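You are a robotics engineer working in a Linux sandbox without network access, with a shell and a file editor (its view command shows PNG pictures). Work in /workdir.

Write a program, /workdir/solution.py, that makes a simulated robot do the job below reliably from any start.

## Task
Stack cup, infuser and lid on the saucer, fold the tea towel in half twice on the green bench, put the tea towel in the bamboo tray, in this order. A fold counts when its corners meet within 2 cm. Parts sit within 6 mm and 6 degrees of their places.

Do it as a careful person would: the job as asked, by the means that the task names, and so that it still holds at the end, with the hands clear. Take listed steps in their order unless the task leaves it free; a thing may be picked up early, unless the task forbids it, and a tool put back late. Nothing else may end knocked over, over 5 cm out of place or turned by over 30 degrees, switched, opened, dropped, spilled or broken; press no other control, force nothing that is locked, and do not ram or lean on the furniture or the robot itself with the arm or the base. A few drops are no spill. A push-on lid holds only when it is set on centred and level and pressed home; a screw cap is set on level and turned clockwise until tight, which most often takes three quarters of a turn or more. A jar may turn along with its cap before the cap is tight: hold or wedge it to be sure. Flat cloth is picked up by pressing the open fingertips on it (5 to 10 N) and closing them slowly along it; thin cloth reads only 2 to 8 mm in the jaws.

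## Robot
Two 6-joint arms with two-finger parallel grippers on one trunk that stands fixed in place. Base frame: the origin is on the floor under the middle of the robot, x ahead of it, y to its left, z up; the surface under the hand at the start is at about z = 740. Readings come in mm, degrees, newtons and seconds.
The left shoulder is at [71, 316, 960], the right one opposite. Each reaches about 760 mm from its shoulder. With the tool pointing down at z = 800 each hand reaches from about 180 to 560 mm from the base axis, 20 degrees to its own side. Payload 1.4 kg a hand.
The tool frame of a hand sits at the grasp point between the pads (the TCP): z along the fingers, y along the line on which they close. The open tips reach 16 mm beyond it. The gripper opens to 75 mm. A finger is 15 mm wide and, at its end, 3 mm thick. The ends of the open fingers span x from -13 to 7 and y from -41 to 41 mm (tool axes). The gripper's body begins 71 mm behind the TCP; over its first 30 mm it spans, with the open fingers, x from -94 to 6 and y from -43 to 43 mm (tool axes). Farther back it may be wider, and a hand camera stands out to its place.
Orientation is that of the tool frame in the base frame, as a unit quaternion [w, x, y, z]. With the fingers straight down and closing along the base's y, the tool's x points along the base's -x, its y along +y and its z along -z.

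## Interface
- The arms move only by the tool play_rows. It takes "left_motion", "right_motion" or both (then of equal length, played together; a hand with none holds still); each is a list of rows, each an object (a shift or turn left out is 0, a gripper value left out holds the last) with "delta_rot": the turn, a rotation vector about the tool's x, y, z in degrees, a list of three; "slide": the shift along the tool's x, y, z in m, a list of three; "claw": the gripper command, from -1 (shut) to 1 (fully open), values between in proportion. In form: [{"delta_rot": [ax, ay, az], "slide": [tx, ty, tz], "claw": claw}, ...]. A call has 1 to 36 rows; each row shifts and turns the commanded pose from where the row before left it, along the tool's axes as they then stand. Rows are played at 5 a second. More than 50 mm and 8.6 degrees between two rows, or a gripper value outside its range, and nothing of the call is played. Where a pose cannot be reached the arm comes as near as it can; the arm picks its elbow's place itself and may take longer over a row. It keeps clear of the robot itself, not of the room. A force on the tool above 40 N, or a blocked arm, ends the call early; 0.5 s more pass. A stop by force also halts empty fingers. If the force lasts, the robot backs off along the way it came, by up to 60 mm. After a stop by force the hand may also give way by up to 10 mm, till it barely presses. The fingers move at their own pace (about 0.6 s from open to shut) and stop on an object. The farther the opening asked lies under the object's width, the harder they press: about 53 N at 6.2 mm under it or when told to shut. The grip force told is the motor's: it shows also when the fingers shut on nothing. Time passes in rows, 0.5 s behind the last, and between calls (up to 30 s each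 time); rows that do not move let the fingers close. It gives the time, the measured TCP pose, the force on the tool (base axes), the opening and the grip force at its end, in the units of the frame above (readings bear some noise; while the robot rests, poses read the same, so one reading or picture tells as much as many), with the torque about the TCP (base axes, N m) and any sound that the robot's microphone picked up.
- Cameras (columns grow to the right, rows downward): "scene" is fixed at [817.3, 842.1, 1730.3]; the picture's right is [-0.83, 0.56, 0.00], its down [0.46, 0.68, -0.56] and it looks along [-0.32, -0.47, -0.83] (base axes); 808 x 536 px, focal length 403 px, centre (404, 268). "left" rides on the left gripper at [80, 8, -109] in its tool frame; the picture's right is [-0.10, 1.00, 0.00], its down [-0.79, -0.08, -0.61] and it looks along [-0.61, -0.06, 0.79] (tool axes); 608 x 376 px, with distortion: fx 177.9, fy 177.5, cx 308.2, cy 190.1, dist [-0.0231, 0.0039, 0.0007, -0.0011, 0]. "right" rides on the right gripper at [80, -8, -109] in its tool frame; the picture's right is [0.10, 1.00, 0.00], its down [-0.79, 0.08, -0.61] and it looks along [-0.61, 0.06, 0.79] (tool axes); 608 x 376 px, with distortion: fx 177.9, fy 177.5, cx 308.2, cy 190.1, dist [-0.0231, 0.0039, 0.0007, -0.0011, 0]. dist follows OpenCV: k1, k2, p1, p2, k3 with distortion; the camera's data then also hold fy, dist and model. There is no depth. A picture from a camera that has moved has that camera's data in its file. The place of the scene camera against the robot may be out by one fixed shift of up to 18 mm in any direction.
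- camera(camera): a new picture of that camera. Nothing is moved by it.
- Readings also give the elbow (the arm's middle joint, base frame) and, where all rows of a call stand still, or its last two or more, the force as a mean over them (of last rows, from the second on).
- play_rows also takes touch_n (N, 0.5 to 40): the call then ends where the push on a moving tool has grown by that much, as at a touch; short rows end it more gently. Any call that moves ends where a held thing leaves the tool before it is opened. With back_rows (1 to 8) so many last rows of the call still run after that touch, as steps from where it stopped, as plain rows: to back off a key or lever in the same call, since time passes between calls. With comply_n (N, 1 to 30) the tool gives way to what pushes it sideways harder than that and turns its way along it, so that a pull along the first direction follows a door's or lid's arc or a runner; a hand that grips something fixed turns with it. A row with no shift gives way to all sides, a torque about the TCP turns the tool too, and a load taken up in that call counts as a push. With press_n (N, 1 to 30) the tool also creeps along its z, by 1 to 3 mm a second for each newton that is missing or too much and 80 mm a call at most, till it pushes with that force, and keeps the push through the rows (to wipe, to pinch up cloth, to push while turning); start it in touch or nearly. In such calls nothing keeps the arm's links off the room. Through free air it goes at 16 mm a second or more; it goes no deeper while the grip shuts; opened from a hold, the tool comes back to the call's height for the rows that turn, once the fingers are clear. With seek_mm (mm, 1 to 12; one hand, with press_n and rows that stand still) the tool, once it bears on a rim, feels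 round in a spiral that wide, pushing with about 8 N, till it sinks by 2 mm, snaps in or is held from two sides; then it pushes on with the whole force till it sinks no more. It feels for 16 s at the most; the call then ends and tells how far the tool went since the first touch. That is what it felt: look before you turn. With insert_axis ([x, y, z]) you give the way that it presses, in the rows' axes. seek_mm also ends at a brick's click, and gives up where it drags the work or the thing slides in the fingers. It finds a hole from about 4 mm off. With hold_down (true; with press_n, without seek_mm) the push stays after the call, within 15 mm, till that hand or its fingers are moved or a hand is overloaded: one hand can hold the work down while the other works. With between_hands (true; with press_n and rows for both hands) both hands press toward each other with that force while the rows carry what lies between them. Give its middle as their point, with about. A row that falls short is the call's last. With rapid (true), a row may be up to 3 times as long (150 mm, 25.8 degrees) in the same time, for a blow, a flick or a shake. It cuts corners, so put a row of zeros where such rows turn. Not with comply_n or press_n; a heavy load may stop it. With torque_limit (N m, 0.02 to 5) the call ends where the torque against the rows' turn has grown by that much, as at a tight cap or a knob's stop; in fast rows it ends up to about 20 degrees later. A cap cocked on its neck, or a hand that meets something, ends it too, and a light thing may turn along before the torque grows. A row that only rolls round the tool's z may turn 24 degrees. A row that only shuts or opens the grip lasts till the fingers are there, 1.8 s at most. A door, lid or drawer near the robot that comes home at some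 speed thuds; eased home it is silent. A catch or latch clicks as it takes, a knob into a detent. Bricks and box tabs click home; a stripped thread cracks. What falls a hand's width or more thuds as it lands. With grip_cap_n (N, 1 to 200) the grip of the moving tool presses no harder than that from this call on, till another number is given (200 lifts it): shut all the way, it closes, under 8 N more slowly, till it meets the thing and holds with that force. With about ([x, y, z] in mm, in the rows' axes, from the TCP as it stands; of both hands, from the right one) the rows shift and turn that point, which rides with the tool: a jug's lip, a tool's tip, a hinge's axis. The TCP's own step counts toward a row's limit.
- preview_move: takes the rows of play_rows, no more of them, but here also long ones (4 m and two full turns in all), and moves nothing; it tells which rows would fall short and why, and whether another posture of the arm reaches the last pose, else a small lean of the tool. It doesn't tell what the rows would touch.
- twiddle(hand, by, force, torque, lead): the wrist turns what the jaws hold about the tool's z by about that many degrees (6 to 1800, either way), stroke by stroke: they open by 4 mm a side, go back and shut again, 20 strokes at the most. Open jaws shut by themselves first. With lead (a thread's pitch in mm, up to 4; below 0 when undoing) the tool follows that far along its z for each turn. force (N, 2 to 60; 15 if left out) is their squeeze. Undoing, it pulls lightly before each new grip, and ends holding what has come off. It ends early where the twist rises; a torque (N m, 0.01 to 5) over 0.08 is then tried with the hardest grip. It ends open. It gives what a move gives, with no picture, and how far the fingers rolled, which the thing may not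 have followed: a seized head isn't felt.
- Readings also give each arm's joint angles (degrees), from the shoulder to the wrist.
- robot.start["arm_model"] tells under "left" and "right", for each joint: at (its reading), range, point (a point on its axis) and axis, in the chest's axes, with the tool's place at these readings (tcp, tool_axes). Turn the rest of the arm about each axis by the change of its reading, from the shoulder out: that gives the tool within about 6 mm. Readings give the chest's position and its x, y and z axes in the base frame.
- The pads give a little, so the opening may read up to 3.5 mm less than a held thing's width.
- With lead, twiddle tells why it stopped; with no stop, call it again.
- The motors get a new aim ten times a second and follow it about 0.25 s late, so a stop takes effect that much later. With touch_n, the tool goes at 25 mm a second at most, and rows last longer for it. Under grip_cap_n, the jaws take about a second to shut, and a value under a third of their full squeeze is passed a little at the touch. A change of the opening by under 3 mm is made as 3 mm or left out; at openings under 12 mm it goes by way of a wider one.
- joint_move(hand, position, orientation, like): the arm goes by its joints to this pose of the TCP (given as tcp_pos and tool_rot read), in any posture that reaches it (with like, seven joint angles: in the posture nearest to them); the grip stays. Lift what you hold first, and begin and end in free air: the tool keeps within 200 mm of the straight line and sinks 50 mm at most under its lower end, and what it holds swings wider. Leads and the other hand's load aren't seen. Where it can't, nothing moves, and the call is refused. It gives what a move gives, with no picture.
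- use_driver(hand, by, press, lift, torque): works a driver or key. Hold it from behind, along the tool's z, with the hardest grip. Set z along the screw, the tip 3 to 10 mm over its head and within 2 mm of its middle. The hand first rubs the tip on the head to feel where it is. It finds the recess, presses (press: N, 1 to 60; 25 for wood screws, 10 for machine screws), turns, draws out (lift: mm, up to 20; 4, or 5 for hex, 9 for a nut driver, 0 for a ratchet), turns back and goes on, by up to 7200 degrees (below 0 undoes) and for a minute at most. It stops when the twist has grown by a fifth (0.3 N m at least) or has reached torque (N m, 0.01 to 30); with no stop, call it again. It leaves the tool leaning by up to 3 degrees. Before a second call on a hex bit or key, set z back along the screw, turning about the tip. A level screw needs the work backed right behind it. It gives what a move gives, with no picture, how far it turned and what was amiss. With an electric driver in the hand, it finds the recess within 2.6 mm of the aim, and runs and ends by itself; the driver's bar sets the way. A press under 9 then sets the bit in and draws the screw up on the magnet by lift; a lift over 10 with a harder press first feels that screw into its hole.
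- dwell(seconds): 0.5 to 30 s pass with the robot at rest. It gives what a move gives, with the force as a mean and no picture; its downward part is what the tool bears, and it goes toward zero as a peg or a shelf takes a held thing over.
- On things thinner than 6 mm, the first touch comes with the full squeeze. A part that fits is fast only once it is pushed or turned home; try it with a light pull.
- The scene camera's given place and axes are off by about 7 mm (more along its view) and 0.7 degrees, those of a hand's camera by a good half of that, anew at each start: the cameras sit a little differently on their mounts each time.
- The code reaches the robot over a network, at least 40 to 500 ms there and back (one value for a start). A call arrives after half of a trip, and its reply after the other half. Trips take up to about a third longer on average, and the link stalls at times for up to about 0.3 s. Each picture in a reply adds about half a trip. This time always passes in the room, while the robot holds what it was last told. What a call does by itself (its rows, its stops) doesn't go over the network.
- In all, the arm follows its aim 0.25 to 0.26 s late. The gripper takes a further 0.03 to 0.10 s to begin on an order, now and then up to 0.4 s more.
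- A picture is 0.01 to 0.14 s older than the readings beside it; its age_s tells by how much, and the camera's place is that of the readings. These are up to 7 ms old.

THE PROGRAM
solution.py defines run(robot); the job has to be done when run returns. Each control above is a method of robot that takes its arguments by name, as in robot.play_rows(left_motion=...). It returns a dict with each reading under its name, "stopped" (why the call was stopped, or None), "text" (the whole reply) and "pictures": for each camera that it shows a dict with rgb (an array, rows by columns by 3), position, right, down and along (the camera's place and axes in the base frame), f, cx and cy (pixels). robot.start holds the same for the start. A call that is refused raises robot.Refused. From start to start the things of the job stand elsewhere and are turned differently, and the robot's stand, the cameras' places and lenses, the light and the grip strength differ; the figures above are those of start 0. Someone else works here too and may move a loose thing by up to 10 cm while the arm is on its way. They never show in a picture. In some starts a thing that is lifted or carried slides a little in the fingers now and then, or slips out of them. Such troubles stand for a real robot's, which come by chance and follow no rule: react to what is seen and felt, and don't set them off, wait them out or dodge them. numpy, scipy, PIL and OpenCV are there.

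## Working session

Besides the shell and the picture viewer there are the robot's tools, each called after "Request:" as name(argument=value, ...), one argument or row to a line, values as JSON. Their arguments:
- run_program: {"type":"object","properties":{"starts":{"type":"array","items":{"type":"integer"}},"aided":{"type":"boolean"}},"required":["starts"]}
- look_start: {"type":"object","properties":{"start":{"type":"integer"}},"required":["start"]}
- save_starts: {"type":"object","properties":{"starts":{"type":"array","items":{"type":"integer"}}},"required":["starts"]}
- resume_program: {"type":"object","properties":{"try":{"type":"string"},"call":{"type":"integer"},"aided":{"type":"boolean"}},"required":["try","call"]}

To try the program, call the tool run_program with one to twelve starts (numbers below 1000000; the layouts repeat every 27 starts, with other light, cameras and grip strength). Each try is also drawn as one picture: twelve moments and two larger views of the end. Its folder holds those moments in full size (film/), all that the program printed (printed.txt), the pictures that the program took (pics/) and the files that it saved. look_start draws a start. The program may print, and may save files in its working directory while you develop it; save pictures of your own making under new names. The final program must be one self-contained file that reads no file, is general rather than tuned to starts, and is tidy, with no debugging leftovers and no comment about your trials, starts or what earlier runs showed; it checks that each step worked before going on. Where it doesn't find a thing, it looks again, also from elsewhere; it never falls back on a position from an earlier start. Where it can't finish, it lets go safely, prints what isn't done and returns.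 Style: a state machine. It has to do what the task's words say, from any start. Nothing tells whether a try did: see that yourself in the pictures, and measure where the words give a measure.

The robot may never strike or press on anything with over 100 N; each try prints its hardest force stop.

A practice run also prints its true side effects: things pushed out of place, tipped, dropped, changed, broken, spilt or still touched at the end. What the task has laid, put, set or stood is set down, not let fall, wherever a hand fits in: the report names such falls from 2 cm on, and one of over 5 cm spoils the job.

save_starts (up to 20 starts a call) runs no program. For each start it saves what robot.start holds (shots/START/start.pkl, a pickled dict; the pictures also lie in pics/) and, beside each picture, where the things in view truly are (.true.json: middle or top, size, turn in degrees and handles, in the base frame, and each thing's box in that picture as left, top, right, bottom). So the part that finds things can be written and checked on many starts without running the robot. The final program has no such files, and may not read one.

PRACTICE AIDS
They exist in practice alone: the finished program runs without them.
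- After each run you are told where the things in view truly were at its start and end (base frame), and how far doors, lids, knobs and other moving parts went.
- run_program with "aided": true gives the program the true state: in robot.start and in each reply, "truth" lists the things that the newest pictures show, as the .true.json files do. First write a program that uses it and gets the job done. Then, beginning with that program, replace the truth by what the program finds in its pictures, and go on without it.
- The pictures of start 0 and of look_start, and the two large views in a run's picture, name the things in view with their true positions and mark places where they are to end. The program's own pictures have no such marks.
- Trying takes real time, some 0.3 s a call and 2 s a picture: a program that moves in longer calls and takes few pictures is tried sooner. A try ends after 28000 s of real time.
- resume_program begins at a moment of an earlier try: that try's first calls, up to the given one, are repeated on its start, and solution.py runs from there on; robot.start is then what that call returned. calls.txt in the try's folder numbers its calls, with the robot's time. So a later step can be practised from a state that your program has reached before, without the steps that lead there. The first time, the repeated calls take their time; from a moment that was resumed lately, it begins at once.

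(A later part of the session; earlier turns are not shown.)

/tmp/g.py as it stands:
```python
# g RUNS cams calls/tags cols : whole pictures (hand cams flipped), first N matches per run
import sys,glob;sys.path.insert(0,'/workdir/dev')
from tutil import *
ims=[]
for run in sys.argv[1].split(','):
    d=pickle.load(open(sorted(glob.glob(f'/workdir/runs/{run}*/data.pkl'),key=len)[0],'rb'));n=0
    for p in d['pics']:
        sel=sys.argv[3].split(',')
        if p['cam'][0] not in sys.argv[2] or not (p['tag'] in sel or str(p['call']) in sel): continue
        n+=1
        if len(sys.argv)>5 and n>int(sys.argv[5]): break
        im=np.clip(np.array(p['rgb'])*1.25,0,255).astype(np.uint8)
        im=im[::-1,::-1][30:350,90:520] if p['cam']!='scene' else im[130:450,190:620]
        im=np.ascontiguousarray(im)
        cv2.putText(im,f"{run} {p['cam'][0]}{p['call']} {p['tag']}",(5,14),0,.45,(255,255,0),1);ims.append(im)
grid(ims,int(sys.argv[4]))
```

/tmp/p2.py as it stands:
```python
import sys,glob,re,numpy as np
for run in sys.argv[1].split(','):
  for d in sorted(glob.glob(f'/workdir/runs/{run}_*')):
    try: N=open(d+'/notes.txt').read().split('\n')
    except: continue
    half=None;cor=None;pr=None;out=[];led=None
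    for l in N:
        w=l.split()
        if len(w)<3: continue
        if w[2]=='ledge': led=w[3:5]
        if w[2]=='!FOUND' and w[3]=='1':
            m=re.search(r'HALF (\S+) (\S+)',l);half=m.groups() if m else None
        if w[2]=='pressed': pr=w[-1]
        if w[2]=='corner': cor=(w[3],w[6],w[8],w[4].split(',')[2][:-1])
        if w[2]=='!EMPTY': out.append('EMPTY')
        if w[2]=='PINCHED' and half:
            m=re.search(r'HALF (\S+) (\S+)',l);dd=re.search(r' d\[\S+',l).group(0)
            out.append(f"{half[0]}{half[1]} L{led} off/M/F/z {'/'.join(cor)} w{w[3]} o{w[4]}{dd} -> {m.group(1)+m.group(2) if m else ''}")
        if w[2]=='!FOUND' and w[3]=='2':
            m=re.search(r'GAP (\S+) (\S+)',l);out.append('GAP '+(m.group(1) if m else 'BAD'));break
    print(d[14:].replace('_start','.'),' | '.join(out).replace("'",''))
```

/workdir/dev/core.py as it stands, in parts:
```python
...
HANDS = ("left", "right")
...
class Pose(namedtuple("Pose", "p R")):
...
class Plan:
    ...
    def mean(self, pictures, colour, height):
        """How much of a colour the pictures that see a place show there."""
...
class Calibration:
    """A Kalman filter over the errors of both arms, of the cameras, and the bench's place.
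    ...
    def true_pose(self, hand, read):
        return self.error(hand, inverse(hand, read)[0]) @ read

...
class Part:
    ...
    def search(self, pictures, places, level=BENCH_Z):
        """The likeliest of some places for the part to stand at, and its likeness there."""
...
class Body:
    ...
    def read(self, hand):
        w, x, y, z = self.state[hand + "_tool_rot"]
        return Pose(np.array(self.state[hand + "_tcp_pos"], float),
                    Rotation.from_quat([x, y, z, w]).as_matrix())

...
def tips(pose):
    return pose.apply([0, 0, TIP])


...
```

```bash
cd /workdir; sed -i "s/if w\[2\]=='corner': cor=.*/if w[2]=='corner': cor=(w[3],*(w[6:9:2] if len(w)>8 else ('','')))/" /tmp/p2.py; python3 /tmp/p2.py 139,144,146
```

```text
139.135 [3,8,2][1,9,2] L[6.25, 6.02] off/M/F/z 0.31/0.17/12.60 w[3.8,3.4] o[-3.4,3.0] d[293,286] -> [-2,10,1][4,10,1] | GAP 17.1
139.136 EMPTY | [0,3,2][0,10,2] L[2.09, 5.87] off/M/F/z 1.40/-0.18/6.20 w[3.7,1.6] o[0.3,-7.2] d[318,291] -> [-1,4,2][0,9,2] | [1,4,2][0,10,2] L[2.09, 5.87] off/M/F/z -4.20/0.07/12.80 w[4.3,3.1] o[-2.2,3.9] d[293,227] -> [-2,5,1][-1,9,2] | GAP 17.2
139.137 EMPTY | [2,7,2][-1,8,2] L[5.48, 6.31] off/M/F/z 0.29/-0.12/12.50 w[3.3,3.3] o[-0.2,6.7] d[297,292] -> [-2,9,1][4,10,1] | GAP 11.6
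139.140 [0,3,2][1,11,1] L[2.09, 6.68] off/M/F/z -0.67/-0.13/13.60 w[2.0,3.4] o[-2.8,8.5] d[294,289] -> [-1,5,1][5,11,1] | GAP 15.3
139.143 [1,9,2][1,16,2] L[7.31, 9.57] off/M/F/z -3.41/-0.01/12.10 w[3.2,6.2] o[-15.9,50.7] d[300,290] -> [-3,10,1][9,18,0] | EMPTY | [-2,10,1][9,18,0] L[7.31, 9.57] off/M/F/z -3.23/-0.21/13.40 w[5.6,3.2] o[-13.3,45.9] d[299,289] -> [3,5,2][9,18,0] | [3,5,2][9,17,0] L[7.31, 9.57] off/M/F/z -0.52/-0.29/13.70 w[3.8,4.5] o[-13.7,56.7] d[293,281] -> [13,1,2][5,15,2] | [14,1,2][5,15,1] L[7.31, 9.57] off/M/F/z 0.63/-0.37/12.20 w[2.2,2.2] o[13.8,-4.1] d[301,273] -> [17,-1,2][10,18,1] | GAP BAD
139.144 [0,7,2][-2,7,2] L[5.18, 6.82] off/M/F/z -0.56/-0.31/12.10 w[5.1,3.4] o[1.9,-1.8] d[294,288] -> [-2,8,1][4,8,1] | GAP 9.5
139.145 EMPTY | [2,7,2][0,8,2] L[4.38, 4.87] off/M/F/z 0.32/-0.02/11.90 w[3.2,3.0] o[-2.1,2.4] d[297,290] -> [-4,8,1][3,8,1] | GAP 16.2
139.148 [1,7,2][1,8,1] L[5.74, 6.01] off/M/F/z -0.74/-0.22/12.50 w[4.1,3.6] o[-0.9,3.4] d[296,290] -> [-1,9,1][5,9,1] | GAP 13.9
139.152 [4,6,2][1,10,2] L[4.21, 8.03] off/M/F/z 0.01/-0.33/12.30 w[3.6,3.4] o[-2.2,8.8] d[294,291] -> [-1,7,1][8,12,1] | GAP 13.2
139.154 [0,7,2][-2,7,2] L[5.29, 4.94] off/M/F/z 0.27/-0.16/9.60 w[3.0,2.6] o[3.5,2.1] d[294,294] -> [-1,8,1][2,8,2] | GAP 11.0
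139.158 EMPTY | [2,8,2][-7,49,2] L[5.92, 2.83] off/M/F/z 0.17/-0.16/13.80 w[3.2,5.2] o[28.2,-5.2] d[291,294] -> [-9,11,2][-3,50,2] | [-11,11,1][-6,48,2] L[5.92, 2.83] off/M/F/z 0.87/-0.33/13.20 w[3.2,2.7] o[19.4,-4.0] d[298,288] -> [-7,10,1][-6,49,2] | GAP 14.2
139.160 [1,8,2][-1,6,2] L[5.34, 5.38] off/M/F/z -1.00/-0.09/9.60 w[3.9,3.4] o[-4.3,10.5] d[291,291] -> [-2,9,1][2,9,1] | GAP 17.6
144.162 [2,8,2][0,10,2] L[5.89, 7.56] off/M/F/z -0.55/-0.17/9.90 w[4.6,3.8] o[-8.0,10.1] d[296,290] -> [-2,8,1][6,12,1] | GAP 13.4
144.163 
144.166 [0,7,2][-1,8,2] L[4.07, 7.09] off/M/F/z -0.21/-0.18/10.20 w[2.8,5.5] o[4.2,1.5] d[296,295] -> [-1,8,2][2,9,2] | GAP 14.7
144.170 [3,6,2][0,6,2] L[3.83, 4.49] off/M/F/z 0.70/-0.09/2.80 w[4.3,3.6] o[3.8,0.3] d[295,290] -> [-1,6,1][5,9,1] | GAP 11.2
144.171 [3,6,2][1,7,1] L[4.07, 5.86] off/M/F/z 0.35/-0.26/12.80 w[3.8,4.4] o[0.9,-1.2] d[294,287] -> [-2,7,1][5,9,1] | GAP 12.0
144.172 [1,5,2][0,8,2] L[3.38, 4.79] off/M/F/z -0.30/-0.04/11.90 w[4.2,3.3] o[-4.2,9.1] d[295,289] -> [-2,5,1][3,9,1] | GAP 19.3
144.175 EMPTY | [2,38,2][2,41,1] L[1.49, 7.14] off/M/F/z -0.73/-0.23/12.20 w[4.2,3.6] o[-0.1,24.6] d[295,289] -> [-13,41,1][10,43,0] | [-12,41,0][10,43,0] L[1.49, 7.14] off/M/F/z -0.80/-0.25/13.70 w[3.2,7.4] o[1.5,29.1] d[299,265] -> [-10,42,1][6,43,0] | [-11,42,0][8,43,0] L[1.49, 7.14] off/M/F/z 0.88/-0.13/10.40 w[4.6,2.3] o[4.8,15.5] d[300,253] -> [-8,41,1][9,45,0] | GAP 43.4
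144.180 
144.181 [-2,9,1][-4,5,2] L[5.23, 3.01] off/M/F/z 0.74/-0.18/11.30 w[3.8,3.1] o[-0.8,6.8] d[295,288] -> [-2,8,1][0,7,2] | GAP 18.1
144.183 [-4,11,2][-6,6,2] L[7.68, 5.67] off/M/F/z -0.23/-0.14/12.20 w[3.2,4.1] o[-2.3,13.1] d[292,292] -> [-2,9,1][-5,6,2] | GAP 18.9
144.185 [0,10,2][-1,14,2] L[7.00, 18.13] off/M/F/z 0.75/-0.14/11.40 w[2.9,2.9] o[9.0,-1.3] d[299,289] -> [-6,12,2][2,14,2] | GAP 17.8
144.188 [0,9,2][-2,8,2] L[6.02, 5.76] off/M/F/z -0.98/-0.04/10.20 w[3.5,4.3] o[-6.7,10.6] d[294,295] -> [-5,9,1][0,9,2] | GAP 14.5
146.54 [3,5,2][2,10,1] L[2.11, 5.95] off/M/F/z 0.04/-0.17/11.50 w[4.0,4.6] o[-9.1,12.6] d[296,289] -> [-2,6,1][5,10,1] | GAP 19.2
146.55 [0,10,2][-2,9,2] L[7.39, 6.02] off/M/F/z 0.48/-0.00/2.50 w[4.0,3.4] o[-1.0,4.9] d[296,290] -> [-2,10,1][3,10,1] | GAP 13.2
146.57 [4,-3,1][1,17,3] L[1.37, 10.84] off/M/F/z 0.61/-0.19/10.00 w[3.3,2.6] o[-0.2,-0.0] d[316,284] -> [14,-6,1][-15,2,3] | GAP BAD
146.58 [2,5,2][2,7,1] L[2.16, 5.71] off/M/F/z -0.77/0.17/4.10 w[0.0,2.0] o[-28.0,-7.0] d[294,317] -> [1,4,2][1,8,2] | [1,6,2][1,8,2] L[2.16, 5.71] off/M/F/z 0.62/0.00/0.80 w[2.8,2.8] o[-1.4,-1.7] d[297,289] -> [-1,5,2][2,7,1] | GAP 15.1
146.60 [0,6,2][-1,7,2] L[3.83, 5.06] off/M/F/z -0.94/-0.20/11.10 w[3.6,4.2] o[-4.6,11.0] d[295,290] -> [-2,6,1][1,7,1] | GAP 18.4
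146.64 [2,6,2][1,9,2] L[4.38, 8.40] off/M/F/z 0.25/0.02/12.60 w[4.1,4.8] o[-5.4,9.6] d[294,288] -> [-2,7,1][3,12,2] | GAP 16.7
146.67 [1,8,2][-1,7,2] L[6.24, 7.08] off/M/F/z -0.98/-0.18/13.50 w[4.2,4.9] o[-1.1,9.3] d[295,289] -> [-3,9,1][1,9,2] | GAP 14.5
146.69 [1,10,2][-2,9,2] L[6.59, 7.37] off/M/F/z -0.17/-0.09/5.10 w[2.5,2.8] o[3.3,-1.7] d[299,288] -> [-1,10,1][5,13,1] | GAP 17.6
146.72 [0,8,2][-2,6,2] L[4.96, 4.31] off/M/F/z -0.00/-0.20/11.50 w[2.9,3.4] o[18.4,-6.3] d[298,292] -> [-1,8,1][1,7,2] | GAP 13.8
146.76 [-3,9,1][-3,7,2] L[5.15, 4.46] off/M/F/z -0.28/0.11/11.00 w[3.8,3.0] o[2.6,3.4] d[293,286] -> [-2,9,1][0,7,2] | GAP 14.9
146.77 [-4,6,1][-4,6,2] L[4.11, 4.08] off/M/F/z 0.42/-0.37/11.60 w[3.8,2.4] o[7.9,11.8] d[302,287] -> [17,-3,1][-2,6,2] | GAP BAD
146.78 [-5,11,2][-6,4,2] L[6.55, 3.28] off/M/F/z 0.34/0.09/11.70 w[3.5,4.5] o[7.6,0.6] d[295,294] -> [-8,11,2][-5,5,2] | GAP 14.7
```

```bash
cd /workdir; cat > /tmp/p3.py <<'E'
import sys,glob,re,numpy as np
rows=[]
for run in sys.argv[1].split(','):
  for d in sorted(glob.glob(f'/workdir/runs/{run}_*')):
    try: N=open(d+'/notes.txt').read().split('\n')
    except: continue
    half=None;np_=0;hang=None
    for l in N:
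        w=l.split()
        if len(w)<3: continue
        if w[2]=='!FOUND' and w[3]=='1':
            m=re.search(r'HALF (\S+) (\S+) yaw (\S+)',l);half=m and [eval(x) for x in m.groups()]
        if w[2]=='PINCHED' and half:
            m=re.search(r'HALF (\S+) (\S+) yaw (\S+)',l);P=[eval(x) for x in m.groups()];W=eval(w[3]);O=eval(w[4]);np_+=1
        if w[2]=='hang': hang=eval(w[3])
        if w[2]=='!FOUND' and w[3]=='2':
            m=re.search(r'GAP (\S+) (\S+)',l)
            if m and np_==1 and float(m.group(1))<25:
                C=np.array(eval(m.group(2)));yaw=float(w[6]);top=float(w[-1])
                rows.append([float(m.group(1)),C[0,0]-C[3,0],C[1,0]-C[2,0],C[2,0]-C[3,0],C[0,1]-C[3,1],C[1,1]-C[2,1],C[2,1]-C[3,1],*O,*W,*hang,half[0][0],half[0][1],half[1][1],P[0][0],P[1][0],P[2]-half[2],half[2],yaw,top,int(d.split('start')[-1])])
            break
names='gap x03 x12 x23 y03 y12 y23 oL oR wL wR hL hR hx pN pF PxN PxF dyaw yaw1 yaw2 top st'.split()
R=np.array(sorted(rows));print(*[f'{n:>5}' for n in names])
for r in R: print(*[f'{x:5.1f}' if abs(x)<100 else f'{x:5.0f}' for x in r])
for k in (0,1,2,3): print(names[k],*[f'{n}:{np.corrcoef(R[:,k],R[:,j])[0,1]:.2f}' for j,n in enumerate(names) if j!=k and abs(np.corrcoef(R[:,k],R[:,j])[0,1])>.33])
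print(R.mean(0).round(1))
E
python3 /tmp/p3.py 139,144,146
```

```text
  gap   x03   x12   x23   y03   y12   y23    oL    oR    wL    wR    hL    hR    hx    pN    pF   PxN   PxF  dyaw  yaw1  yaw2   top    st
  9.5  -4.0  -1.0   3.0   6.0   4.0   1.0   1.9  -1.8   5.1   3.4   4.9   3.2   0.0   7.0   7.0  -2.0   4.0   0.7 -14.6  -1.4   766   144
 11.0  -7.0  -2.0   1.0   6.0   4.0  -1.0   3.5   2.1   3.0   2.6   3.0   2.6   0.0   7.0   7.0  -1.0   2.0   0.2 -13.9  -1.2   754   154
 11.2  -8.0  -1.0   1.0   6.0   3.0   0.0   3.8   0.3   4.3   3.6   3.6   3.2   3.0   6.0   6.0  -1.0   5.0  -0.3 -26.2   1.4   755   170
 11.6  -6.0  -2.0   4.0   3.0   4.0   0.0  -0.2   6.7   3.3   3.3   3.3   3.3   2.0   7.0   8.0  -2.0   4.0   1.6 -13.9   2.0   754   137
 12.0  -6.0  -5.0   3.0   5.0   1.0  -1.0   0.9  -1.2   3.8   4.4   3.5   4.3   3.0   6.0   7.0  -2.0   5.0   0.7 -14.2   0.7   755   171
 13.2  -8.0  -1.0   2.0   7.0   7.0  -1.0  -1.0   4.9   4.0   3.4   3.7   3.4   0.0  10.0   9.0  -2.0   3.0   1.3 -26.5   1.6   755  55.0
 13.2  -5.0   2.0   1.0   8.0  10.0  -3.0  -2.2   8.8   3.6   3.4   3.4   2.9   4.0   6.0  10.0  -1.0   8.0   1.5 -13.8   2.9   763   152
 13.4  -7.0   1.0   3.0   5.0   7.0  -2.0  -8.0  10.1   4.6   3.8   4.1   3.5   2.0   8.0  10.0  -2.0   6.0   2.8 -14.8   6.1   756   162
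 13.8  -7.0  -3.0   3.0   6.0   1.0  -4.0  18.4  -6.3   2.9   3.4   2.9   3.1   0.0   8.0   6.0  -1.0   1.0  -1.7 -14.3  -3.1   757  72.0
 13.9 -11.0  -3.0   1.0   5.0   4.0  -2.0  -0.9   3.4   4.1   3.6   3.6   3.6   1.0   7.0   8.0  -1.0   5.0   0.7 -14.2  -0.1   756   148
 14.5 -12.0  -4.0   2.0   5.0   5.0  -1.0  -6.7  10.6   3.5   4.3   3.5   4.3   0.0   9.0   8.0  -5.0   0.0   1.8 -14.8   0.2   755   188
 14.5  -8.0  -4.0   2.0   6.0   4.0  -3.0  -1.1   9.3   4.2   4.9   3.6   4.9   1.0   8.0   7.0  -3.0   1.0   1.4 -14.7   0.1   755  67.0
 14.7 -11.0  -3.0   1.0   6.0   6.0  -2.0   4.2   1.5   2.8   5.5   2.5   5.5   0.0   7.0   8.0  -1.0   2.0   0.5 -31.2   1.3   767   166
 14.7  -9.0  -3.0   2.0   9.0   6.0   0.0   7.6   0.6   3.5   4.5   3.5   4.2  -5.0  11.0   4.0  -8.0  -5.0  -0.1 -31.6  -0.7   755  78.0
 14.9 -11.0  -4.0   3.0   3.0   5.0  -2.0   2.6   3.4   3.8   3.0   3.5   3.0  -3.0   9.0   7.0  -2.0   0.0   0.0 -14.1   0.7   756  76.0
 15.3 -15.0  -3.0   1.0   4.0   7.0   1.0  -2.8   8.5   2.0   3.4   2.0   3.1   0.0   3.0  11.0  -1.0   5.0   2.2 -14.5   4.2   776   140
 16.2 -14.0  -3.0   2.0   3.0   8.0   1.0  -2.1   2.4   3.2   3.0   2.4   3.0   2.0   7.0   8.0  -4.0   3.0   2.2 -20.6   1.9   774   145
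 16.7 -13.0  -5.0   1.0   3.0   6.0  -6.0  -5.4   9.6   4.1   4.8   3.3   4.4   2.0   6.0   9.0  -2.0   3.0   1.6 -14.5   0.4   761  64.0
 17.1 -13.0  -5.0   3.0   4.0   5.0  -4.0  -3.4   3.0   3.8   3.4   3.5   3.4   3.0   8.0   9.0  -2.0   4.0   1.2 -14.1  -2.4   773   135
 17.6 -11.0  -5.0   4.0   7.0   5.0  -2.0  -4.3  10.5   3.9   3.4   3.9   3.3   1.0   8.0   6.0  -2.0   2.0   1.5 -15.0   3.8   757   160
 17.6  -9.0   0.0   0.0  12.0   7.0  -3.0   3.3  -1.7   2.5   2.8   1.9   2.8   1.0  10.0   9.0  -1.0   5.0   1.6 -32.9  -0.2   770  69.0
 17.8 -12.0  -3.0   2.0   6.0   8.0  -5.0   9.0  -1.3   2.9   2.9   2.5   2.7   0.0  10.0  14.0  -6.0   2.0  -0.4 -17.1  -4.0   768   185
 18.1 -15.0  -2.0   2.0   4.0   5.0  -2.0  -0.8   6.8   3.8   3.1   3.4   3.1  -2.0   9.0   5.0  -2.0   0.0   1.4 -14.8   1.6   756   181
 18.4 -15.0  -2.0   1.0   5.0   7.0  -4.0  -4.6  11.0   3.6   4.2   3.4   4.2   0.0   6.0   7.0  -2.0   1.0   2.1 -13.8   3.5   757  60.0
 18.9 -16.0  -4.0   2.0   5.0   8.0  -2.0  -2.3  13.1   3.2   4.1   3.2   4.1  -4.0  11.0   6.0  -2.0  -5.0   2.2 -13.8   3.1   757   183
 19.2 -18.0  -3.0   1.0   0.0   5.0  -2.0  -9.1  12.6   4.0   4.6   4.0   4.6   3.0   5.0  10.0  -2.0   5.0   2.8 -13.8   4.2   757  54.0
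 19.3 -16.0  -2.0   3.0   0.0   5.0  -3.0  -4.2   9.1   4.2   3.3   3.7   3.1   1.0   5.0   8.0  -2.0   3.0   2.2 -20.0   2.1   757   172
gap x03:-0.86 y12:0.40 y23:-0.51 oR:0.44 dyaw:0.42
x03 gap:-0.86 x12:0.40 y03:0.55 oL:0.42 oR:-0.51 dyaw:-0.46
x12 x03:0.40 y03:0.34 y12:0.38 wR:-0.33 hR:-0.40 PxF:0.45
x23 y12:-0.36 wL:0.34 hL:0.45 yaw1:0.35
[ 1.510e+01 -1.060e+01 -2.600e+00  2.000e+00  5.100e+00  5.400e+00
 -1.900e+00 -1.000e-01  5.000e+00  3.600e+00  3.700e+00  3.300e+00
  3.600e+00  6.000e-01  7.600e+00  7.900e+00 -2.300e+00  2.600e+00
  1.200e+00 -1.770e+01  1.100e+00  7.601e+02  1.292e+02]
```

```bash
cd /workdir; cat > /tmp/p4.py <<'E'
import sys,glob,re,pickle,numpy as np
sys.path.insert(0,'/workdir/dev')
from core import *
rows=[]
for run in sys.argv[1].split(','):
  for d in sorted(glob.glob(f'/workdir/runs/{run}_*')):
    try: N=open(d+'/notes.txt').read().split('\n')
    except: continue
    D=None;half=None
    for l in N:
        w=l.split()
        if len(w)<3: continue
        if w[2]=='!FOUND' and w[3]=='1': half=1
        if w[2]=='corner': call=int(w[0][1:]);M=w[5:7] if len(w)>8 else [0,0]
        if w[2]=='PINCHED' and half:
            D=D or pickle.load(open(d+'/data.pkl','rb'));S=pickle.load(open(d+'/states.pkl','rb'))
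            cal=Calibration([0,0]);cal.x=S[call][0];out=[]
            def pose(st,h):
                a,x,y,z=st[h+'_tool_rot'];return cal.true_pose(h,Pose(np.array(st[h+'_tcp_pos'],float),Rotation.from_quat([x,y,z,a]).as_matrix()))
            st=[e[2] for e in D['log'][:call] if e[0]=='play_rows'];end=[e[2] for e in D['log'][:int(w[0][1:])] if e[0]=='play_rows'][-1]
            for h in HANDS:
                y=pose(st[-1],h).R[:,1];y=y*np.sign(y[0]);y0=pose(st[-2],h).R[:,1];y0=y0*np.sign(y0[0])
                y1=pose(end,h).R[:,1];y1=y1*np.sign(y1[0])
                out+=[np.degrees(y0[2]),np.degrees(y[2]),np.degrees(y1[2]),(tips(pose(end,h))-tips(pose(st[-1],h)))@y]
            rows.append([*out,*eval(w[4]),*map(float,M),*eval(w[3]),int(d.split('start')[-1])])
            break
names='L0 Lroll L1 Ldrift R0 Rroll R1 Rdrift oL oR ML MR wL wR st'.split()
R=np.array(sorted(rows,key=lambda r:r[5]));print(*[f'{n:>6}' for n in names])
for r in R: print(*[f'{x:6.2f}' if abs(x)<50 else f'{x:6.0f}' for x in r])
print(np.median(R,0).round(2))
for k in (1,3,5,7): print(names[k],*[f'{n}:{np.corrcoef(R[:,k],R[:,j])[0,1]:.2f}' for j,n in enumerate(names) if j!=k and abs(np.corrcoef(R[:,k],R[:,j])[0,1])>.3])
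E
python3 /tmp/p4.py 139,144,146
```

```text
    L0  Lroll     L1 Ldrift     R0  Rroll     R1 Rdrift     oL     oR     ML     MR     wL     wR     st
  0.08  -0.09   0.14   1.25  -0.01  -0.33  -0.15   0.63  -0.20  -0.00   0.09  -0.19   3.30   2.60     57
 -0.11  -0.57  -0.50   1.54  -0.04  -0.18   1.12   6.07   7.90  11.80   0.02  -0.37   3.80   2.40     77
  0.64   0.64   0.64   0.00  -0.05  -0.17  -0.02   1.03  28.20  -5.20   0.12  -0.16   3.20   5.20    158
  0.03  -0.05   0.17   1.97   0.09  -0.11   0.28   3.23   1.90  -1.80   0.04  -0.31   5.10   3.40    144
  0.08   0.08   0.23   0.09   0.17  -0.08   0.04   1.27   0.30  -7.20   0.09  -0.18   3.70   1.60    136
 -0.22  -0.34   0.04   1.13  -0.18  -0.05  -0.13   0.91   3.80   0.30  -0.12  -0.09   4.30   3.60    170
  0.51  -0.18  -0.40   0.85   0.28  -0.05  -0.03   0.93   9.00  -1.30   0.24  -0.14   2.90   2.90    185
  0.56   0.56   0.56   0.00   0.10  -0.01   0.22   1.32  -2.10   2.40   0.01  -0.02   3.20   3.00    145
 -0.13  -0.07   0.21   1.69   0.21   0.04   0.91   3.43   2.60   3.40   0.07   0.11   3.80   3.00     76
  0.31   0.05   0.18   2.89   0.06   0.05   0.56   2.80   0.90  -1.20   0.11  -0.26   3.80   4.40    171
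  0.46   0.46   0.39  -0.02   0.29   0.11   1.01   4.49  -0.20   6.70  -0.02  -0.12   3.30   3.30    137
  0.38   0.08   0.79   4.26  -0.07   0.11   0.22   0.28   3.50   2.10   0.11  -0.16   3.00   2.60    154
 -0.14  -0.29  -2.14  -7.72  -0.16   0.12  -0.47  -0.87 -28.00  -7.00   0.33   0.17   0.00   2.00     58
  0.22   0.18   3.03  14.32  -0.09   0.18  -0.05  -0.60  18.40  -6.30  -0.30  -0.20   2.90   3.40     72
  0.12  -0.02   0.61   3.09   0.05   0.20   1.57   6.15  -4.20   9.10   0.02  -0.04   4.20   3.30    172
 -0.02  -0.09   0.56   2.90   0.19   0.23   1.28   5.54  -5.40   9.60  -0.10   0.02   4.10   4.80     64
  0.08   0.09   0.30   2.14   0.23   0.23   1.65   6.33  -8.00  10.10   0.20  -0.17   4.60   3.80    162
 -0.31  -0.07  -0.06   0.98   0.05   0.24   1.06   4.86  -0.80   6.80   0.05  -0.18   3.80   3.10    181
  0.05  -0.30   0.26   3.73  -0.12   0.24   1.21   4.64   3.30  -1.70  -0.13  -0.09   2.50   2.80     69
 -0.02  -0.08   0.32   3.37  -0.07   0.29   1.80   6.93  -2.80   8.50  -0.02  -0.13   2.00   3.40    140
  0.14   0.43   0.63   1.64   0.14   0.31   2.05   6.52  -9.10  12.60   0.39  -0.17   4.00   4.60     54
 -0.06  -0.14   0.40   3.01   0.18   0.33   1.32   4.34  -4.30  10.50  -0.20  -0.09   3.90   3.40    160
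 -0.35  -0.55   0.45   5.79   0.29   0.36   0.64   1.92  -0.90   3.40  -0.39  -0.22   4.10   3.60    148
 -0.22  -0.30  -0.06   2.29  -0.15   0.37  -0.14  -1.37   4.20   1.50   0.06  -0.18   2.80   5.50    166
 -0.00  -0.25   0.36   1.47   0.41   0.38   0.16  -0.42   7.60   0.60  -0.07   0.09   3.50   4.50     78
  0.04  -0.21   0.06   1.39  -0.01   0.38   0.86   2.16  -3.40   3.00   0.15   0.17   3.80   3.40    135
 -0.05  -0.42   0.27   2.85   0.25   0.42   1.71   5.98 -15.90     51  -0.18  -0.01   3.20   6.20    143
  0.32   0.58   0.38   1.26  -0.33   0.42   0.61   1.09  -2.20   8.80   0.36  -0.33   3.60   3.40    152
  0.05  -0.03   0.59   3.22  -0.10   0.43   1.63   6.25  -1.10   9.30   0.06  -0.18   4.20   4.90     67
  0.30   0.12  -1.28  -5.95   0.28   0.44   0.71   2.85  -6.70  10.60   0.28  -0.04   3.50   4.30    188
  0.16  -0.03   0.25   2.16  -0.00   0.51   1.25   4.43  -1.00   4.90   0.06  -0.00   4.00   3.40     55
  0.28   0.27   0.38   1.83   0.31   0.55   1.88   7.41  -2.30  13.10   0.27  -0.14   3.20   4.10    183
 -0.28  -0.36   0.60   3.79   0.09   0.62   2.02   6.86  -4.60  11.00  -0.26  -0.20   3.60   4.20     60
  0.22   0.22   0.22   0.00  -0.12   0.66   2.25   8.32  -0.10  24.60   0.03  -0.23   4.20   3.60    175
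[ 6.000e-02 -6.000e-02  2.900e-01  1.760e+00  5.000e-02  2.300e-01
  8.800e-01  3.330e+00 -8.500e-01  4.150e+00  6.000e-02 -1.500e-01
  3.650e+00  3.400e+00  1.435e+02]
Lroll L0:0.77 ML:0.47
Ldrift L1:0.89 oL:0.45 ML:-0.61 MR:-0.32
Rroll R1:0.62 Rdrift:0.43 oL:-0.35 oR:0.50 wR:0.43
Rdrift Rroll:0.43 R1:0.95 oR:0.64 wL:0.36
```

```bash
cd /workdir; for s in 55 72; do echo == $s; sed -n '1,/SEATED cup/p' runs/146_start$s/notes.txt | cut -c1-130; done; grep SEATED runs/146_*/notes.txt | sed 's/runs.146_start//; s/notes.txt//' | awk '{printf "%s %s %s %s; ", $1,$4,$5,$6; if (NR%3==0) print ""}'
```

```text
== 55
[0 0] state find_parts
[9 6] state take_part
[10 6] grip cup [0.0,30.0,-1.0] 3.82
[13 11] measure cup 0.81 [1.0,0.1,0.0] 0.05
[15 12] measure cup 0.89 [0.1,-0.4,-0.2] 0.05
[20 16] measure cup 0.64 [-0.0,0.6,0.0] 0.07
[21 18] at grip [-0.4,-0.2,-0.6]
[22 25] closed 7.10 [-1.0,1.5,-0.4]
[24 26] held cup 0.64 [2.9,-1.5,-1.9,-1.4,-0.2,-0.0] 1.62
[24 26] state seat_part
[25 26] carry 75
[27 30] held cup 0.91 [0.8,0.0,0.9,1.0,-2.1,-0.1] 2.24
[27 30] measure saucer 0.98 [0.7,1.3,-0.2] 0.02
[29 32] held cup 0.91 [-0.3,0.0,-0.0,0.1,0.2,0.0] 0.40
[29 32] measure saucer 0.96 [-0.4,-0.4,0.0] 0.02
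[29 32] off [-0.4,0.6,0.3]
[30 33] down [1.0,0.7,13.2] [0.8,-0.3,-0.4]
[31 34] down [-0.5,0.0,1.8] [-0.4,-1.2,1.8]
[32 35] down [-1.1,-0.3,-0.2] [-0.3,-1.3,5.6]
[33 35] held cup 0.89 [-0.4,1.2,0.9,-0.1,1.3,-0.0] 1.41
[33 35] before release [-1.4,0.3,6.2]
[35 39] state check_part
[36 39] measure cup 0.95 [0.5,1.8,0.2] 0.27
[36 39] measure saucer 0.92 [-0.5,-0.7,0.4] 0.00
[36 39] SEATED cup [-0.4,2.8,1.0] 0.27
== 72
[0 0] state find_parts
[9 7] state take_part
[10 7] grip cup [0.0,15.0,-1.0] 2.51
[13 13] measure cup 0.79 [-0.9,0.3,1.2] 0.32
[15 16] measure cup 0.80 [-0.1,0.3,-1.2] 0.31
[18 19] measure cup 0.81 [-0.1,0.5,-0.5] 0.14
[19 21] at grip [-0.0,-0.3,-0.1]
[20 23] closed 6.30 [-0.6,1.3,0.1]
[22 25] held cup 0.85 [1.9,-0.2,-1.6,-0.0,0.9,-0.0] 0.79
[22 25] state seat_part
[23 25] carry 25
[25 29] held cup 0.98 [-1.2,-1.7,1.9,-1.0,0.0,-0.0] 1.50
[25 29] measure saucer 0.98 [-1.2,1.6,0.2] 0.05
[28 32] held cup 0.95 [-0.1,-0.1,-0.0,-0.1,0.0,0.0] 0.31
[28 32] measure saucer 0.98 [0.5,-0.8,-0.1] 0.04
[28 32] off [0.9,-1.5,-0.7]
[30 34] held cup 0.97 [0.1,-0.1,0.0,-0.1,-0.1,-0.0] 0.25
[30 34] measure saucer 1.00 [-0.2,-0.9,-0.0] 0.01
[30 34] off [-0.3,-1.8,0.4]
[33 37] held cup 0.96 [-0.4,0.3,0.0,0.2,0.2,0.0] 0.15
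[33 37] measure saucer 0.98 [0.7,0.3,0.3] 0.05
[33 37] off [0.2,0.0,0.2]
[34 39] down [-0.8,-1.2,12.5] [-1.8,0.5,-1.3]
[35 40] down [0.9,-0.4,1.6] [-1.6,0.8,-0.2]
[36 42] down [0.9,-0.4,-0.2] [0.2,-0.6,3.2]
[37 42] held cup 0.95 [-0.5,-0.3,0.2,-0.1,0.3,0.0] 0.12
[37 42] before release [0.6,-0.4,5.3]
[39 48] state check_part
[40 48] measure cup 0.97 [0.4,0.0,0.7] 0.54
[40 48] measure saucer 0.96 [-0.3,0.8,0.0] 0.04
[40 48] SEATED cup [1.3,-1.2,1.0] 0.54
54/:[58 cup [-0.8,-0.4,1.0] 0.77; 54/:[88 infuser [-0.6,-0.8,0.6] 0.78; 54/:[117 lid [1.7,0.5,0.2] 0.27; 
55/:[36 cup [-0.4,2.8,1.0] 0.27; 55/:[66 infuser [-1.4,4.5,-0.2] 1.25; 55/:[94 infuser [0.8,4.1,-0.2] 1.64; 
55/:[127 lid [-4.3,2.1,0.8] 0.41; 55/:[155 lid [-2.6,2.2,0.9] 0.11; 57/:[39 cup [0.1,0.0,1.1] 0.28; 
57/:[70 infuser [1.6,-1.1,0.2] 0.46; 57/:[96 lid [0.4,-0.5,0.6] 1.35; 58/:[66 cup [-0.8,0.7,1.0] 0.13; 
58/:[102 infuser [2.3,-1.7,-0.2] 0.24; 58/:[139 lid [0.7,-1.6,-0.5] 0.94; 60/:[36 cup [-1.1,-0.2,0.9] 0.25; 
60/:[67 infuser [1.5,1.5,-0.3] 0.53; 60/:[97 lid [1.7,0.1,0.1] 1.03; 64/:[38 cup [-0.3,-0.4,1.5] 0.57; 
64/:[70 infuser [1.3,0.1,0.2] 0.62; 64/:[104 lid [1.6,1.2,0.0] 1.15; 67/:[38 cup [0.2,-1.0,0.7] 0.10; 
67/:[74 infuser [4.6,0.6,0.3] 0.48; 67/:[102 infuser [1.9,0.2,0.3] 0.73; 67/:[132 lid [1.5,1.0,-0.0] 1.24; 
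69/:[40 cup [-0.2,-0.4,1.2] 0.59; 69/:[74 infuser [1.5,0.5,0.0] 0.89; 69/:[102 lid [1.1,0.4,0.1] 0.93; 
72/:[40 cup [1.3,-1.2,1.0] 0.54; 72/:[75 infuser [3.4,-3.0,0.4] 0.36; 72/:[106 lid [2.9,-1.9,0.9] 0.11; 
76/:[37 cup [-0.0,1.0,0.2] 0.93; 76/:[66 infuser [-0.6,0.9,0.1] 0.77; 76/:[94 lid [-0.5,1.0,0.4] 0.09; 
77/:[42 cup [1.0,0.9,0.6] 0.38; 77/:[77 infuser [2.4,-1.2,0.5] 0.18; 77/:[104 lid [1.1,-0.6,0.2] 1.14; 
78/:[99 cup [0.6,-0.1,1.2] 0.47; 78/:[131 infuser [1.1,-1.7,-0.1] 0.76; 78/:[177 lid [0.6,-1.3,0.5] 1.83; 
```

```bash
cd /workdir; for s in 58 67 72 60 55; do echo == $s; sed -n '/grip infuser/,/SEATED infuser/p' runs/146_start$s/notes.txt | grep -E 'grip inf|closed|off|down|before|SEATED|held' | tail -9| cut -c1-130; grep -m1 'grip infuser' runs/146_start$s/notes.txt; done
```

```text
== 58
[93 73] off [-0.2,-0.9,-0.1]
[94 74] down [0.2,-0.3,45.4] [-0.1,0.8,1.0]
[95 75] down [0.5,-0.1,29.8] [-0.4,0.4,1.3]
[96 76] down [0.4,-0.1,15.1] [-0.2,1.1,1.9]
[97 77] down [0.7,0.1,0.8] [-0.1,0.8,0.9]
[98 78] down [1.4,0.2,-0.6] [-0.4,-0.9,2.1]
[99 78] held infuser 0.72 [-0.1,0.2,0.1,0.4,0.7,0.0] 0.53
[99 78] before release [1.7,0.4,27.9]
[102 82] SEATED infuser [2.3,-1.7,-0.2] 0.24
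[67 52] grip infuser [48.0,-15.0,0.0] 31.33
== 67
[93 88] off [-0.2,0.8,-0.1]
[94 89] down [-0.3,-0.3,42.5] [2.5,1.4,-0.9]
[95 91] down [0.6,1.0,31.6] [0.5,0.7,0.9]
[96 92] down [-0.2,-0.4,16.7] [-0.3,0.0,0.6]
[97 93] down [0.1,0.5,0.9] [0.3,-0.1,2.5]
[98 94] down [0.1,0.6,0.3] [-0.5,-1.0,8.8]
[99 94] held infuser 0.69 [2.9,0.9,-1.4,0.7,-2.1,-0.0] 1.99
[99 94] before release [2.7,1.6,27.2]
[102 98] SEATED infuser [1.9,0.2,0.3] 0.73
[39 34] grip infuser [39.0,0.0,0.0] 25.24
== 72
[66 80] off [-0.4,0.3,0.6]
[67 82] down [0.2,-0.6,45.5] [-0.5,0.2,0.7]
[68 83] down [1.3,0.6,29.4] [0.3,0.2,0.4]
[69 85] down [-0.6,-0.2,15.5] [0.5,-0.5,0.7]
[70 86] down [0.2,-0.9,0.8] [-0.2,0.4,1.0]
[71 88] down [1.2,0.4,-1.3] [-1.0,-0.5,3.2]
[72 88] held infuser 0.85 [0.5,-0.2,-0.0,0.3,0.3,0.0] 0.17
[72 88] before release [2.0,-0.1,27.0]
[75 92] SEATED infuser [3.4,-3.0,0.4] 0.36
[41 48] grip infuser [48.0,0.0,0.0] 28.80
== 60
[58 53] off [-0.4,-0.5,0.6]
[59 55] down [0.4,-0.8,45.4] [0.5,0.3,0.3]
[60 56] down [-1.0,-1.8,27.8] [-3.2,-0.1,-0.2]
[61 57] down [-0.1,2.7,17.0] [0.4,0.2,1.5]
[62 58] down [-0.9,-1.6,0.3] [-1.5,0.2,-0.3]
[63 59] down [1.7,1.4,-1.4] [-2.3,-0.8,6.0]
[64 59] held infuser 0.74 [-0.5,-0.5,-0.2,-0.8,0.9,-0.0] 0.57
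[64 59] before release [1.7,1.5,26.8]
[67 63] SEATED infuser [1.5,1.5,-0.3] 0.53
[37 31] grip infuser [36.0,0.0,0.0] 28.71
== 55
[85 86] off [0.8,0.5,0.1]
[86 87] down [0.2,-0.5,44.5] [-2.0,-0.1,0.3]
[87 88] down [1.4,-0.1,30.5] [0.1,-0.8,0.2]
[88 90] down [-0.4,0.2,15.3] [-1.3,0.5,0.9]
[89 91] down [-0.1,0.2,0.7] [-0.3,0.6,0.4]
[90 92] down [-0.1,0.8,-1.0] [0.6,1.3,6.4]
[91 92] held infuser 0.78 [3.1,1.1,-1.9,0.9,-1.7,-0.0] 2.06
[91 92] before release [3.2,1.8,25.2]
[94 96] SEATED infuser [0.8,4.1,-0.2] 1.64
[37 39] grip infuser [0.0,0.0,0.0] 0.00
```

```bash
cd /workdir; cat > /tmp/p5.py <<'E'
import sys,glob,re,numpy as np
rows=[]
for run in sys.argv[1].split(','):
  for d in sorted(glob.glob(f'/workdir/runs/{run}_*')):
    try: N=open(d+'/notes.txt').read().split('\n')
    except: continue
    led=[];n=0
    for l in N:
        w=l.split()
        if len(w)<3: continue
        if w[2]=='towel': y0=float(w[5]);top=float(w[-1]) if 'top' in l else 0
        if w[2]=='PINCHED': y1=float(w[8]);O=eval(w[4]);n+=1;t0=top;dy=y1-y0;y00=y0
        if w[2]=='ledge': led.append([eval(x) for x in w[3:5]])
        if w[2]=='easing': way=float(w[3])-90;lean=int(w[6][:-1])
        if w[2]=='!FOUND' and w[3]=='1':
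            m=re.search(r'HALF (\S+) (\S+) yaw (\S+)',l)
            if m and n==1 and None not in led[0]:
                H=[eval(x) for x in m.groups()]
                if max(H[0][1],H[1][1])<25: rows.append([(H[0][0]+H[1][0])/2,H[1][1]-H[0][1],dy,y00,*O,*led[0],len(led),way,H[2]-way,lean,t0,float(w[-1]),int(d.split('start')[-1])])
            break
names='hx pF-pN dyaw yaw0 oL oR l0 r0 n way res lean top0 top1 st'.split()
R=np.array(sorted(rows));print(*[f'{n:>5}' for n in names])
for r in R: print(*[f'{x:5.1f}' if abs(x)<100 else f'{x:5.0f}' for x in r])
for k in (0,1): print(names[k],*[f'{n}:{np.corrcoef(R[:,k],R[:,j])[0,1]:.2f}' for j,n in enumerate(names) if j!=k and abs(np.corrcoef(R[:,k],R[:,j])[0,1])>.25])
print(R.mean(0).round(1))
E
python3 /tmp/p5.py 144,145,146
```

```text
   hx pF-pN  dyaw  yaw0    oL    oR    l0    r0     n   way   res  lean  top0  top1    st
 -5.5  -7.0   1.4  -0.5   5.3  -1.9  -2.4   1.7  11.0 -33.0   1.4   0.0   752   754  78.0
 -5.0  -5.0   1.4  -0.2   5.7  -3.0   1.3   2.3   5.0 -15.0   1.2   0.0   752   754   183
 -4.0   0.0   1.1  -0.3   8.5  -6.2   1.5   3.8   5.0 -15.0   1.0  24.0   743   752  77.0
 -3.0  -4.0   1.2  -1.7   4.3  -1.5  -2.1   5.0   7.0 -15.0   0.2   0.0   743   753   181
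 -3.0  -2.0   1.1 -14.7   8.9  -8.5  -0.7   1.9   9.0 -15.0   0.9   0.0   752   755  76.0
 -2.5   0.0   0.5  -0.1  -1.2  -3.4   2.2   4.5   2.0 -21.0   0.8  12.0   743   753   158
 -1.0  -2.0   0.5   2.4   1.3  -2.2   0.6  -2.0   9.0 -15.0   0.7   0.0   744   752  72.0
 -1.0  -1.0   0.7  -0.6   6.6  -5.6  -1.1   3.9   9.0 -15.0   0.2   0.0   744   753   188
 -1.0  -1.0   1.0  -1.7   4.6   1.2  -1.0  -3.5   9.0 -27.0   0.5   0.0   743   753  55.0
 -1.0  -1.0   1.1   3.6   3.8   0.3   1.3   2.1   7.0 -15.0   1.4   0.0   743   752   145
 -1.0   3.0   1.7  -3.1   4.1  -3.1   1.1   2.0   7.0 -27.0   1.2   0.0   743   753   143
 -0.5 -23.0   0.3   2.2   0.6  -0.2  24.6   3.0   1.0 -15.0  -1.4   0.0   743   759   180
 -0.5  -1.0   0.9   3.9   6.1  -6.4  -2.0  -3.7  10.0 -33.0   0.1   0.0   743   754  69.0
 -0.5   0.0   0.7   2.3   3.1  -1.9   1.2   2.1   4.0 -15.0   1.3   0.0   743   751   180
 -0.5   1.0   0.9   1.3   3.4  -0.9   1.4   0.0   9.0 -15.0   1.2   0.0   743   752  60.0
 -0.5   1.0   1.6   2.6   8.2  -5.8   1.3   2.8   7.0 -33.0   1.8   0.0   745   753   166
 -0.5   1.0   1.7   4.8   4.9   0.3   0.3   0.5   8.0 -15.0   1.1   0.0   743   753   140
 -0.5   4.0   1.1  -0.4   2.2  -6.9   7.0  18.1   1.0 -21.0   3.9  12.0   743   763   185
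  0.0  -1.0   0.8   7.2   2.3  -3.9   1.1   2.6   8.0 -15.0   0.3   0.0   744   753  67.0
  0.0   1.0   0.9   1.4   5.4  -0.6   0.8   1.6   7.0 -15.0   1.3   0.0   743   752   152
  0.5   3.0   1.2   3.6   5.5  -3.2   1.9   2.9   6.0 -21.0   1.0   0.0   752   755   172
  0.5   7.0   1.2  -1.9   4.8  -1.9  -2.5   2.1   9.0 -15.0  -0.5   0.0   743   753   181
  1.0   2.0   1.4  -3.4   3.7   0.8   0.0   1.6   6.0 -15.0   0.2   0.0   743   754   162
  1.0   3.0   0.9   3.6   4.5  -1.8   0.8   2.1   5.0 -21.0   0.4   0.0   752   754   172
  1.5   0.0   0.9  -3.8   3.8   2.9   1.3   1.0   7.0 -27.0   0.8   0.0   743   753   170
  1.5   1.0   0.9  -0.8   8.8  -9.1  -0.1  -2.0   9.0 -15.0   1.4   0.0   744   753   188
  1.5   2.0   0.6   7.3   1.8  -0.4   1.1   2.1   6.0 -15.0   0.7   0.0   743   753   175
  1.5   3.0   1.0   3.6   4.2  -1.7   1.1   2.4   9.0 -15.0   0.5   0.0   752   755  64.0
  2.0   1.0   1.2  -1.9   7.8  -8.6   1.1   1.7   6.0 -15.0   0.8   0.0   743   753   171
  2.0   2.0   1.6   3.1   3.1  -7.2  -3.6  -2.4   9.0 -33.0   0.7   0.0   744   753  58.0
  2.0   6.0   0.8  -1.7   7.3 -14.4   1.2   1.8   6.0 -21.0   0.0   0.0   743   753   136
  2.5   5.0   1.6  -2.5   7.1  -6.1  -1.1   1.1   9.0 -15.0   1.2   0.0   743   753  54.0
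  2.5  20.0   1.8   1.9   9.2  -5.3   1.4  10.8   1.0 -15.0   1.9   0.0   752   759  57.0
 20.5  58.0   1.0  -1.7   1.7 -26.9  27.3  -8.4   1.0 -15.0  -6.7   0.0   743   765   163
hx pF-pN:0.87 oR:-0.70 l0:0.62 r0:-0.40 n:-0.33 res:-0.75 top1:0.59
pF-pN hx:0.87 oR:-0.73 l0:0.39 n:-0.32 res:-0.59 top1:0.55
[ 3.000e-01  2.200e+00  1.100e+00  4.000e-01  4.700e+00 -4.200e+00
  2.000e+00  1.900e+00  6.600e+00 -1.910e+01  6.000e-01  1.400e+00
  7.451e+02  7.541e+02  1.317e+02]
```

```bash
cd /workdir; for d in runs/146_*; do echo "$d $(grep -m1 'PINCHED' $d/notes.txt | awk '{print $5,$6}') $(grep -m1 hang $d/notes.txt | awk '{print $2}') $(grep 'station' $d/notes.txt | head -4 | sed -E 's/\[[0-9]+ ([0-9]+)\] station \[[^,]*,[^,]*,([0-9.]*)\] \[[^,]*,[^,]*,([0-9.]*)\]/\1s \2\/\3/' | tr '\n' ' ')"; done; python3 /tmp/g.py 146_start57 lrs 129,130,136,137,139 3
```

```text
runs/146_start54 [7.1,-6.1] 38.50 182] 187s 968.0/969.7 188s 959.6/958.8 190s 962.2/959.3 192s 932.4/935.3 
runs/146_start55 [4.6,1.2] 40.91 200] 205s 969.0/971.4 206s 959.5/959.0 208s 962.3/959.4 209s 932.0/933.7 
runs/146_start57 [9.2,-5.3] 41.61 142] 147s 970.7/966.8 148s 956.7/961.3 150s 962.9/958.8 152s 930.5/935.1 
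runs/146_start58 [3.1,-7.2] 43.46 148] 153s 967.8/971.6 154s 958.8/959.2 155s 962.6/958.5 157s 932.1/934.8 
runs/146_start60 [3.4,-0.9] 39.92 130] 134s 969.7/971.0 136s 958.8/959.3 137s 961.8/960.1 139s 931.1/933.8 
runs/146_start64 [4.2,-1.7] 43.04 155] 160s 969.9/972.4 162s 956.1/957.6 163s 963.6/959.6 165s 930.9/935.6 
runs/146_start67 [2.3,-3.9] 40.04 170] 175s 967.6/970.6 176s 959.1/956.5 178s 961.6/959.1 180s 934.6/935.8 
runs/146_start69 [6.1,-6.4] 40.03 129] 134s 972.5/970.1 135s 959.5/957.9 137s 961.8/959.6 138s 932.3/934.4 
runs/146_start72 [1.3,-2.2] 41.93 184] 189s 967.1/971.3 191s 959.6/958.7 192s 961.8/960.1 194s 933.5/935.2 
runs/146_start76 [8.9,-8.5] 41.30 126] 130s 968.0/971.0 132s 958.4/958.4 133s 963.4/958.6 135s 931.1/936.0 
runs/146_start77 [8.5,-6.2] 37.58 190] 195s 970.5/971.9 197s 959.0/957.9 199s 964.9/959.1 200s 929.9/934.9 
runs/146_start78 [5.3,-1.9] 41.57 193] 198s 967.7/973.3 200s 959.1/957.2 201s 962.4/960.7 203s 931.7/934.8 
```

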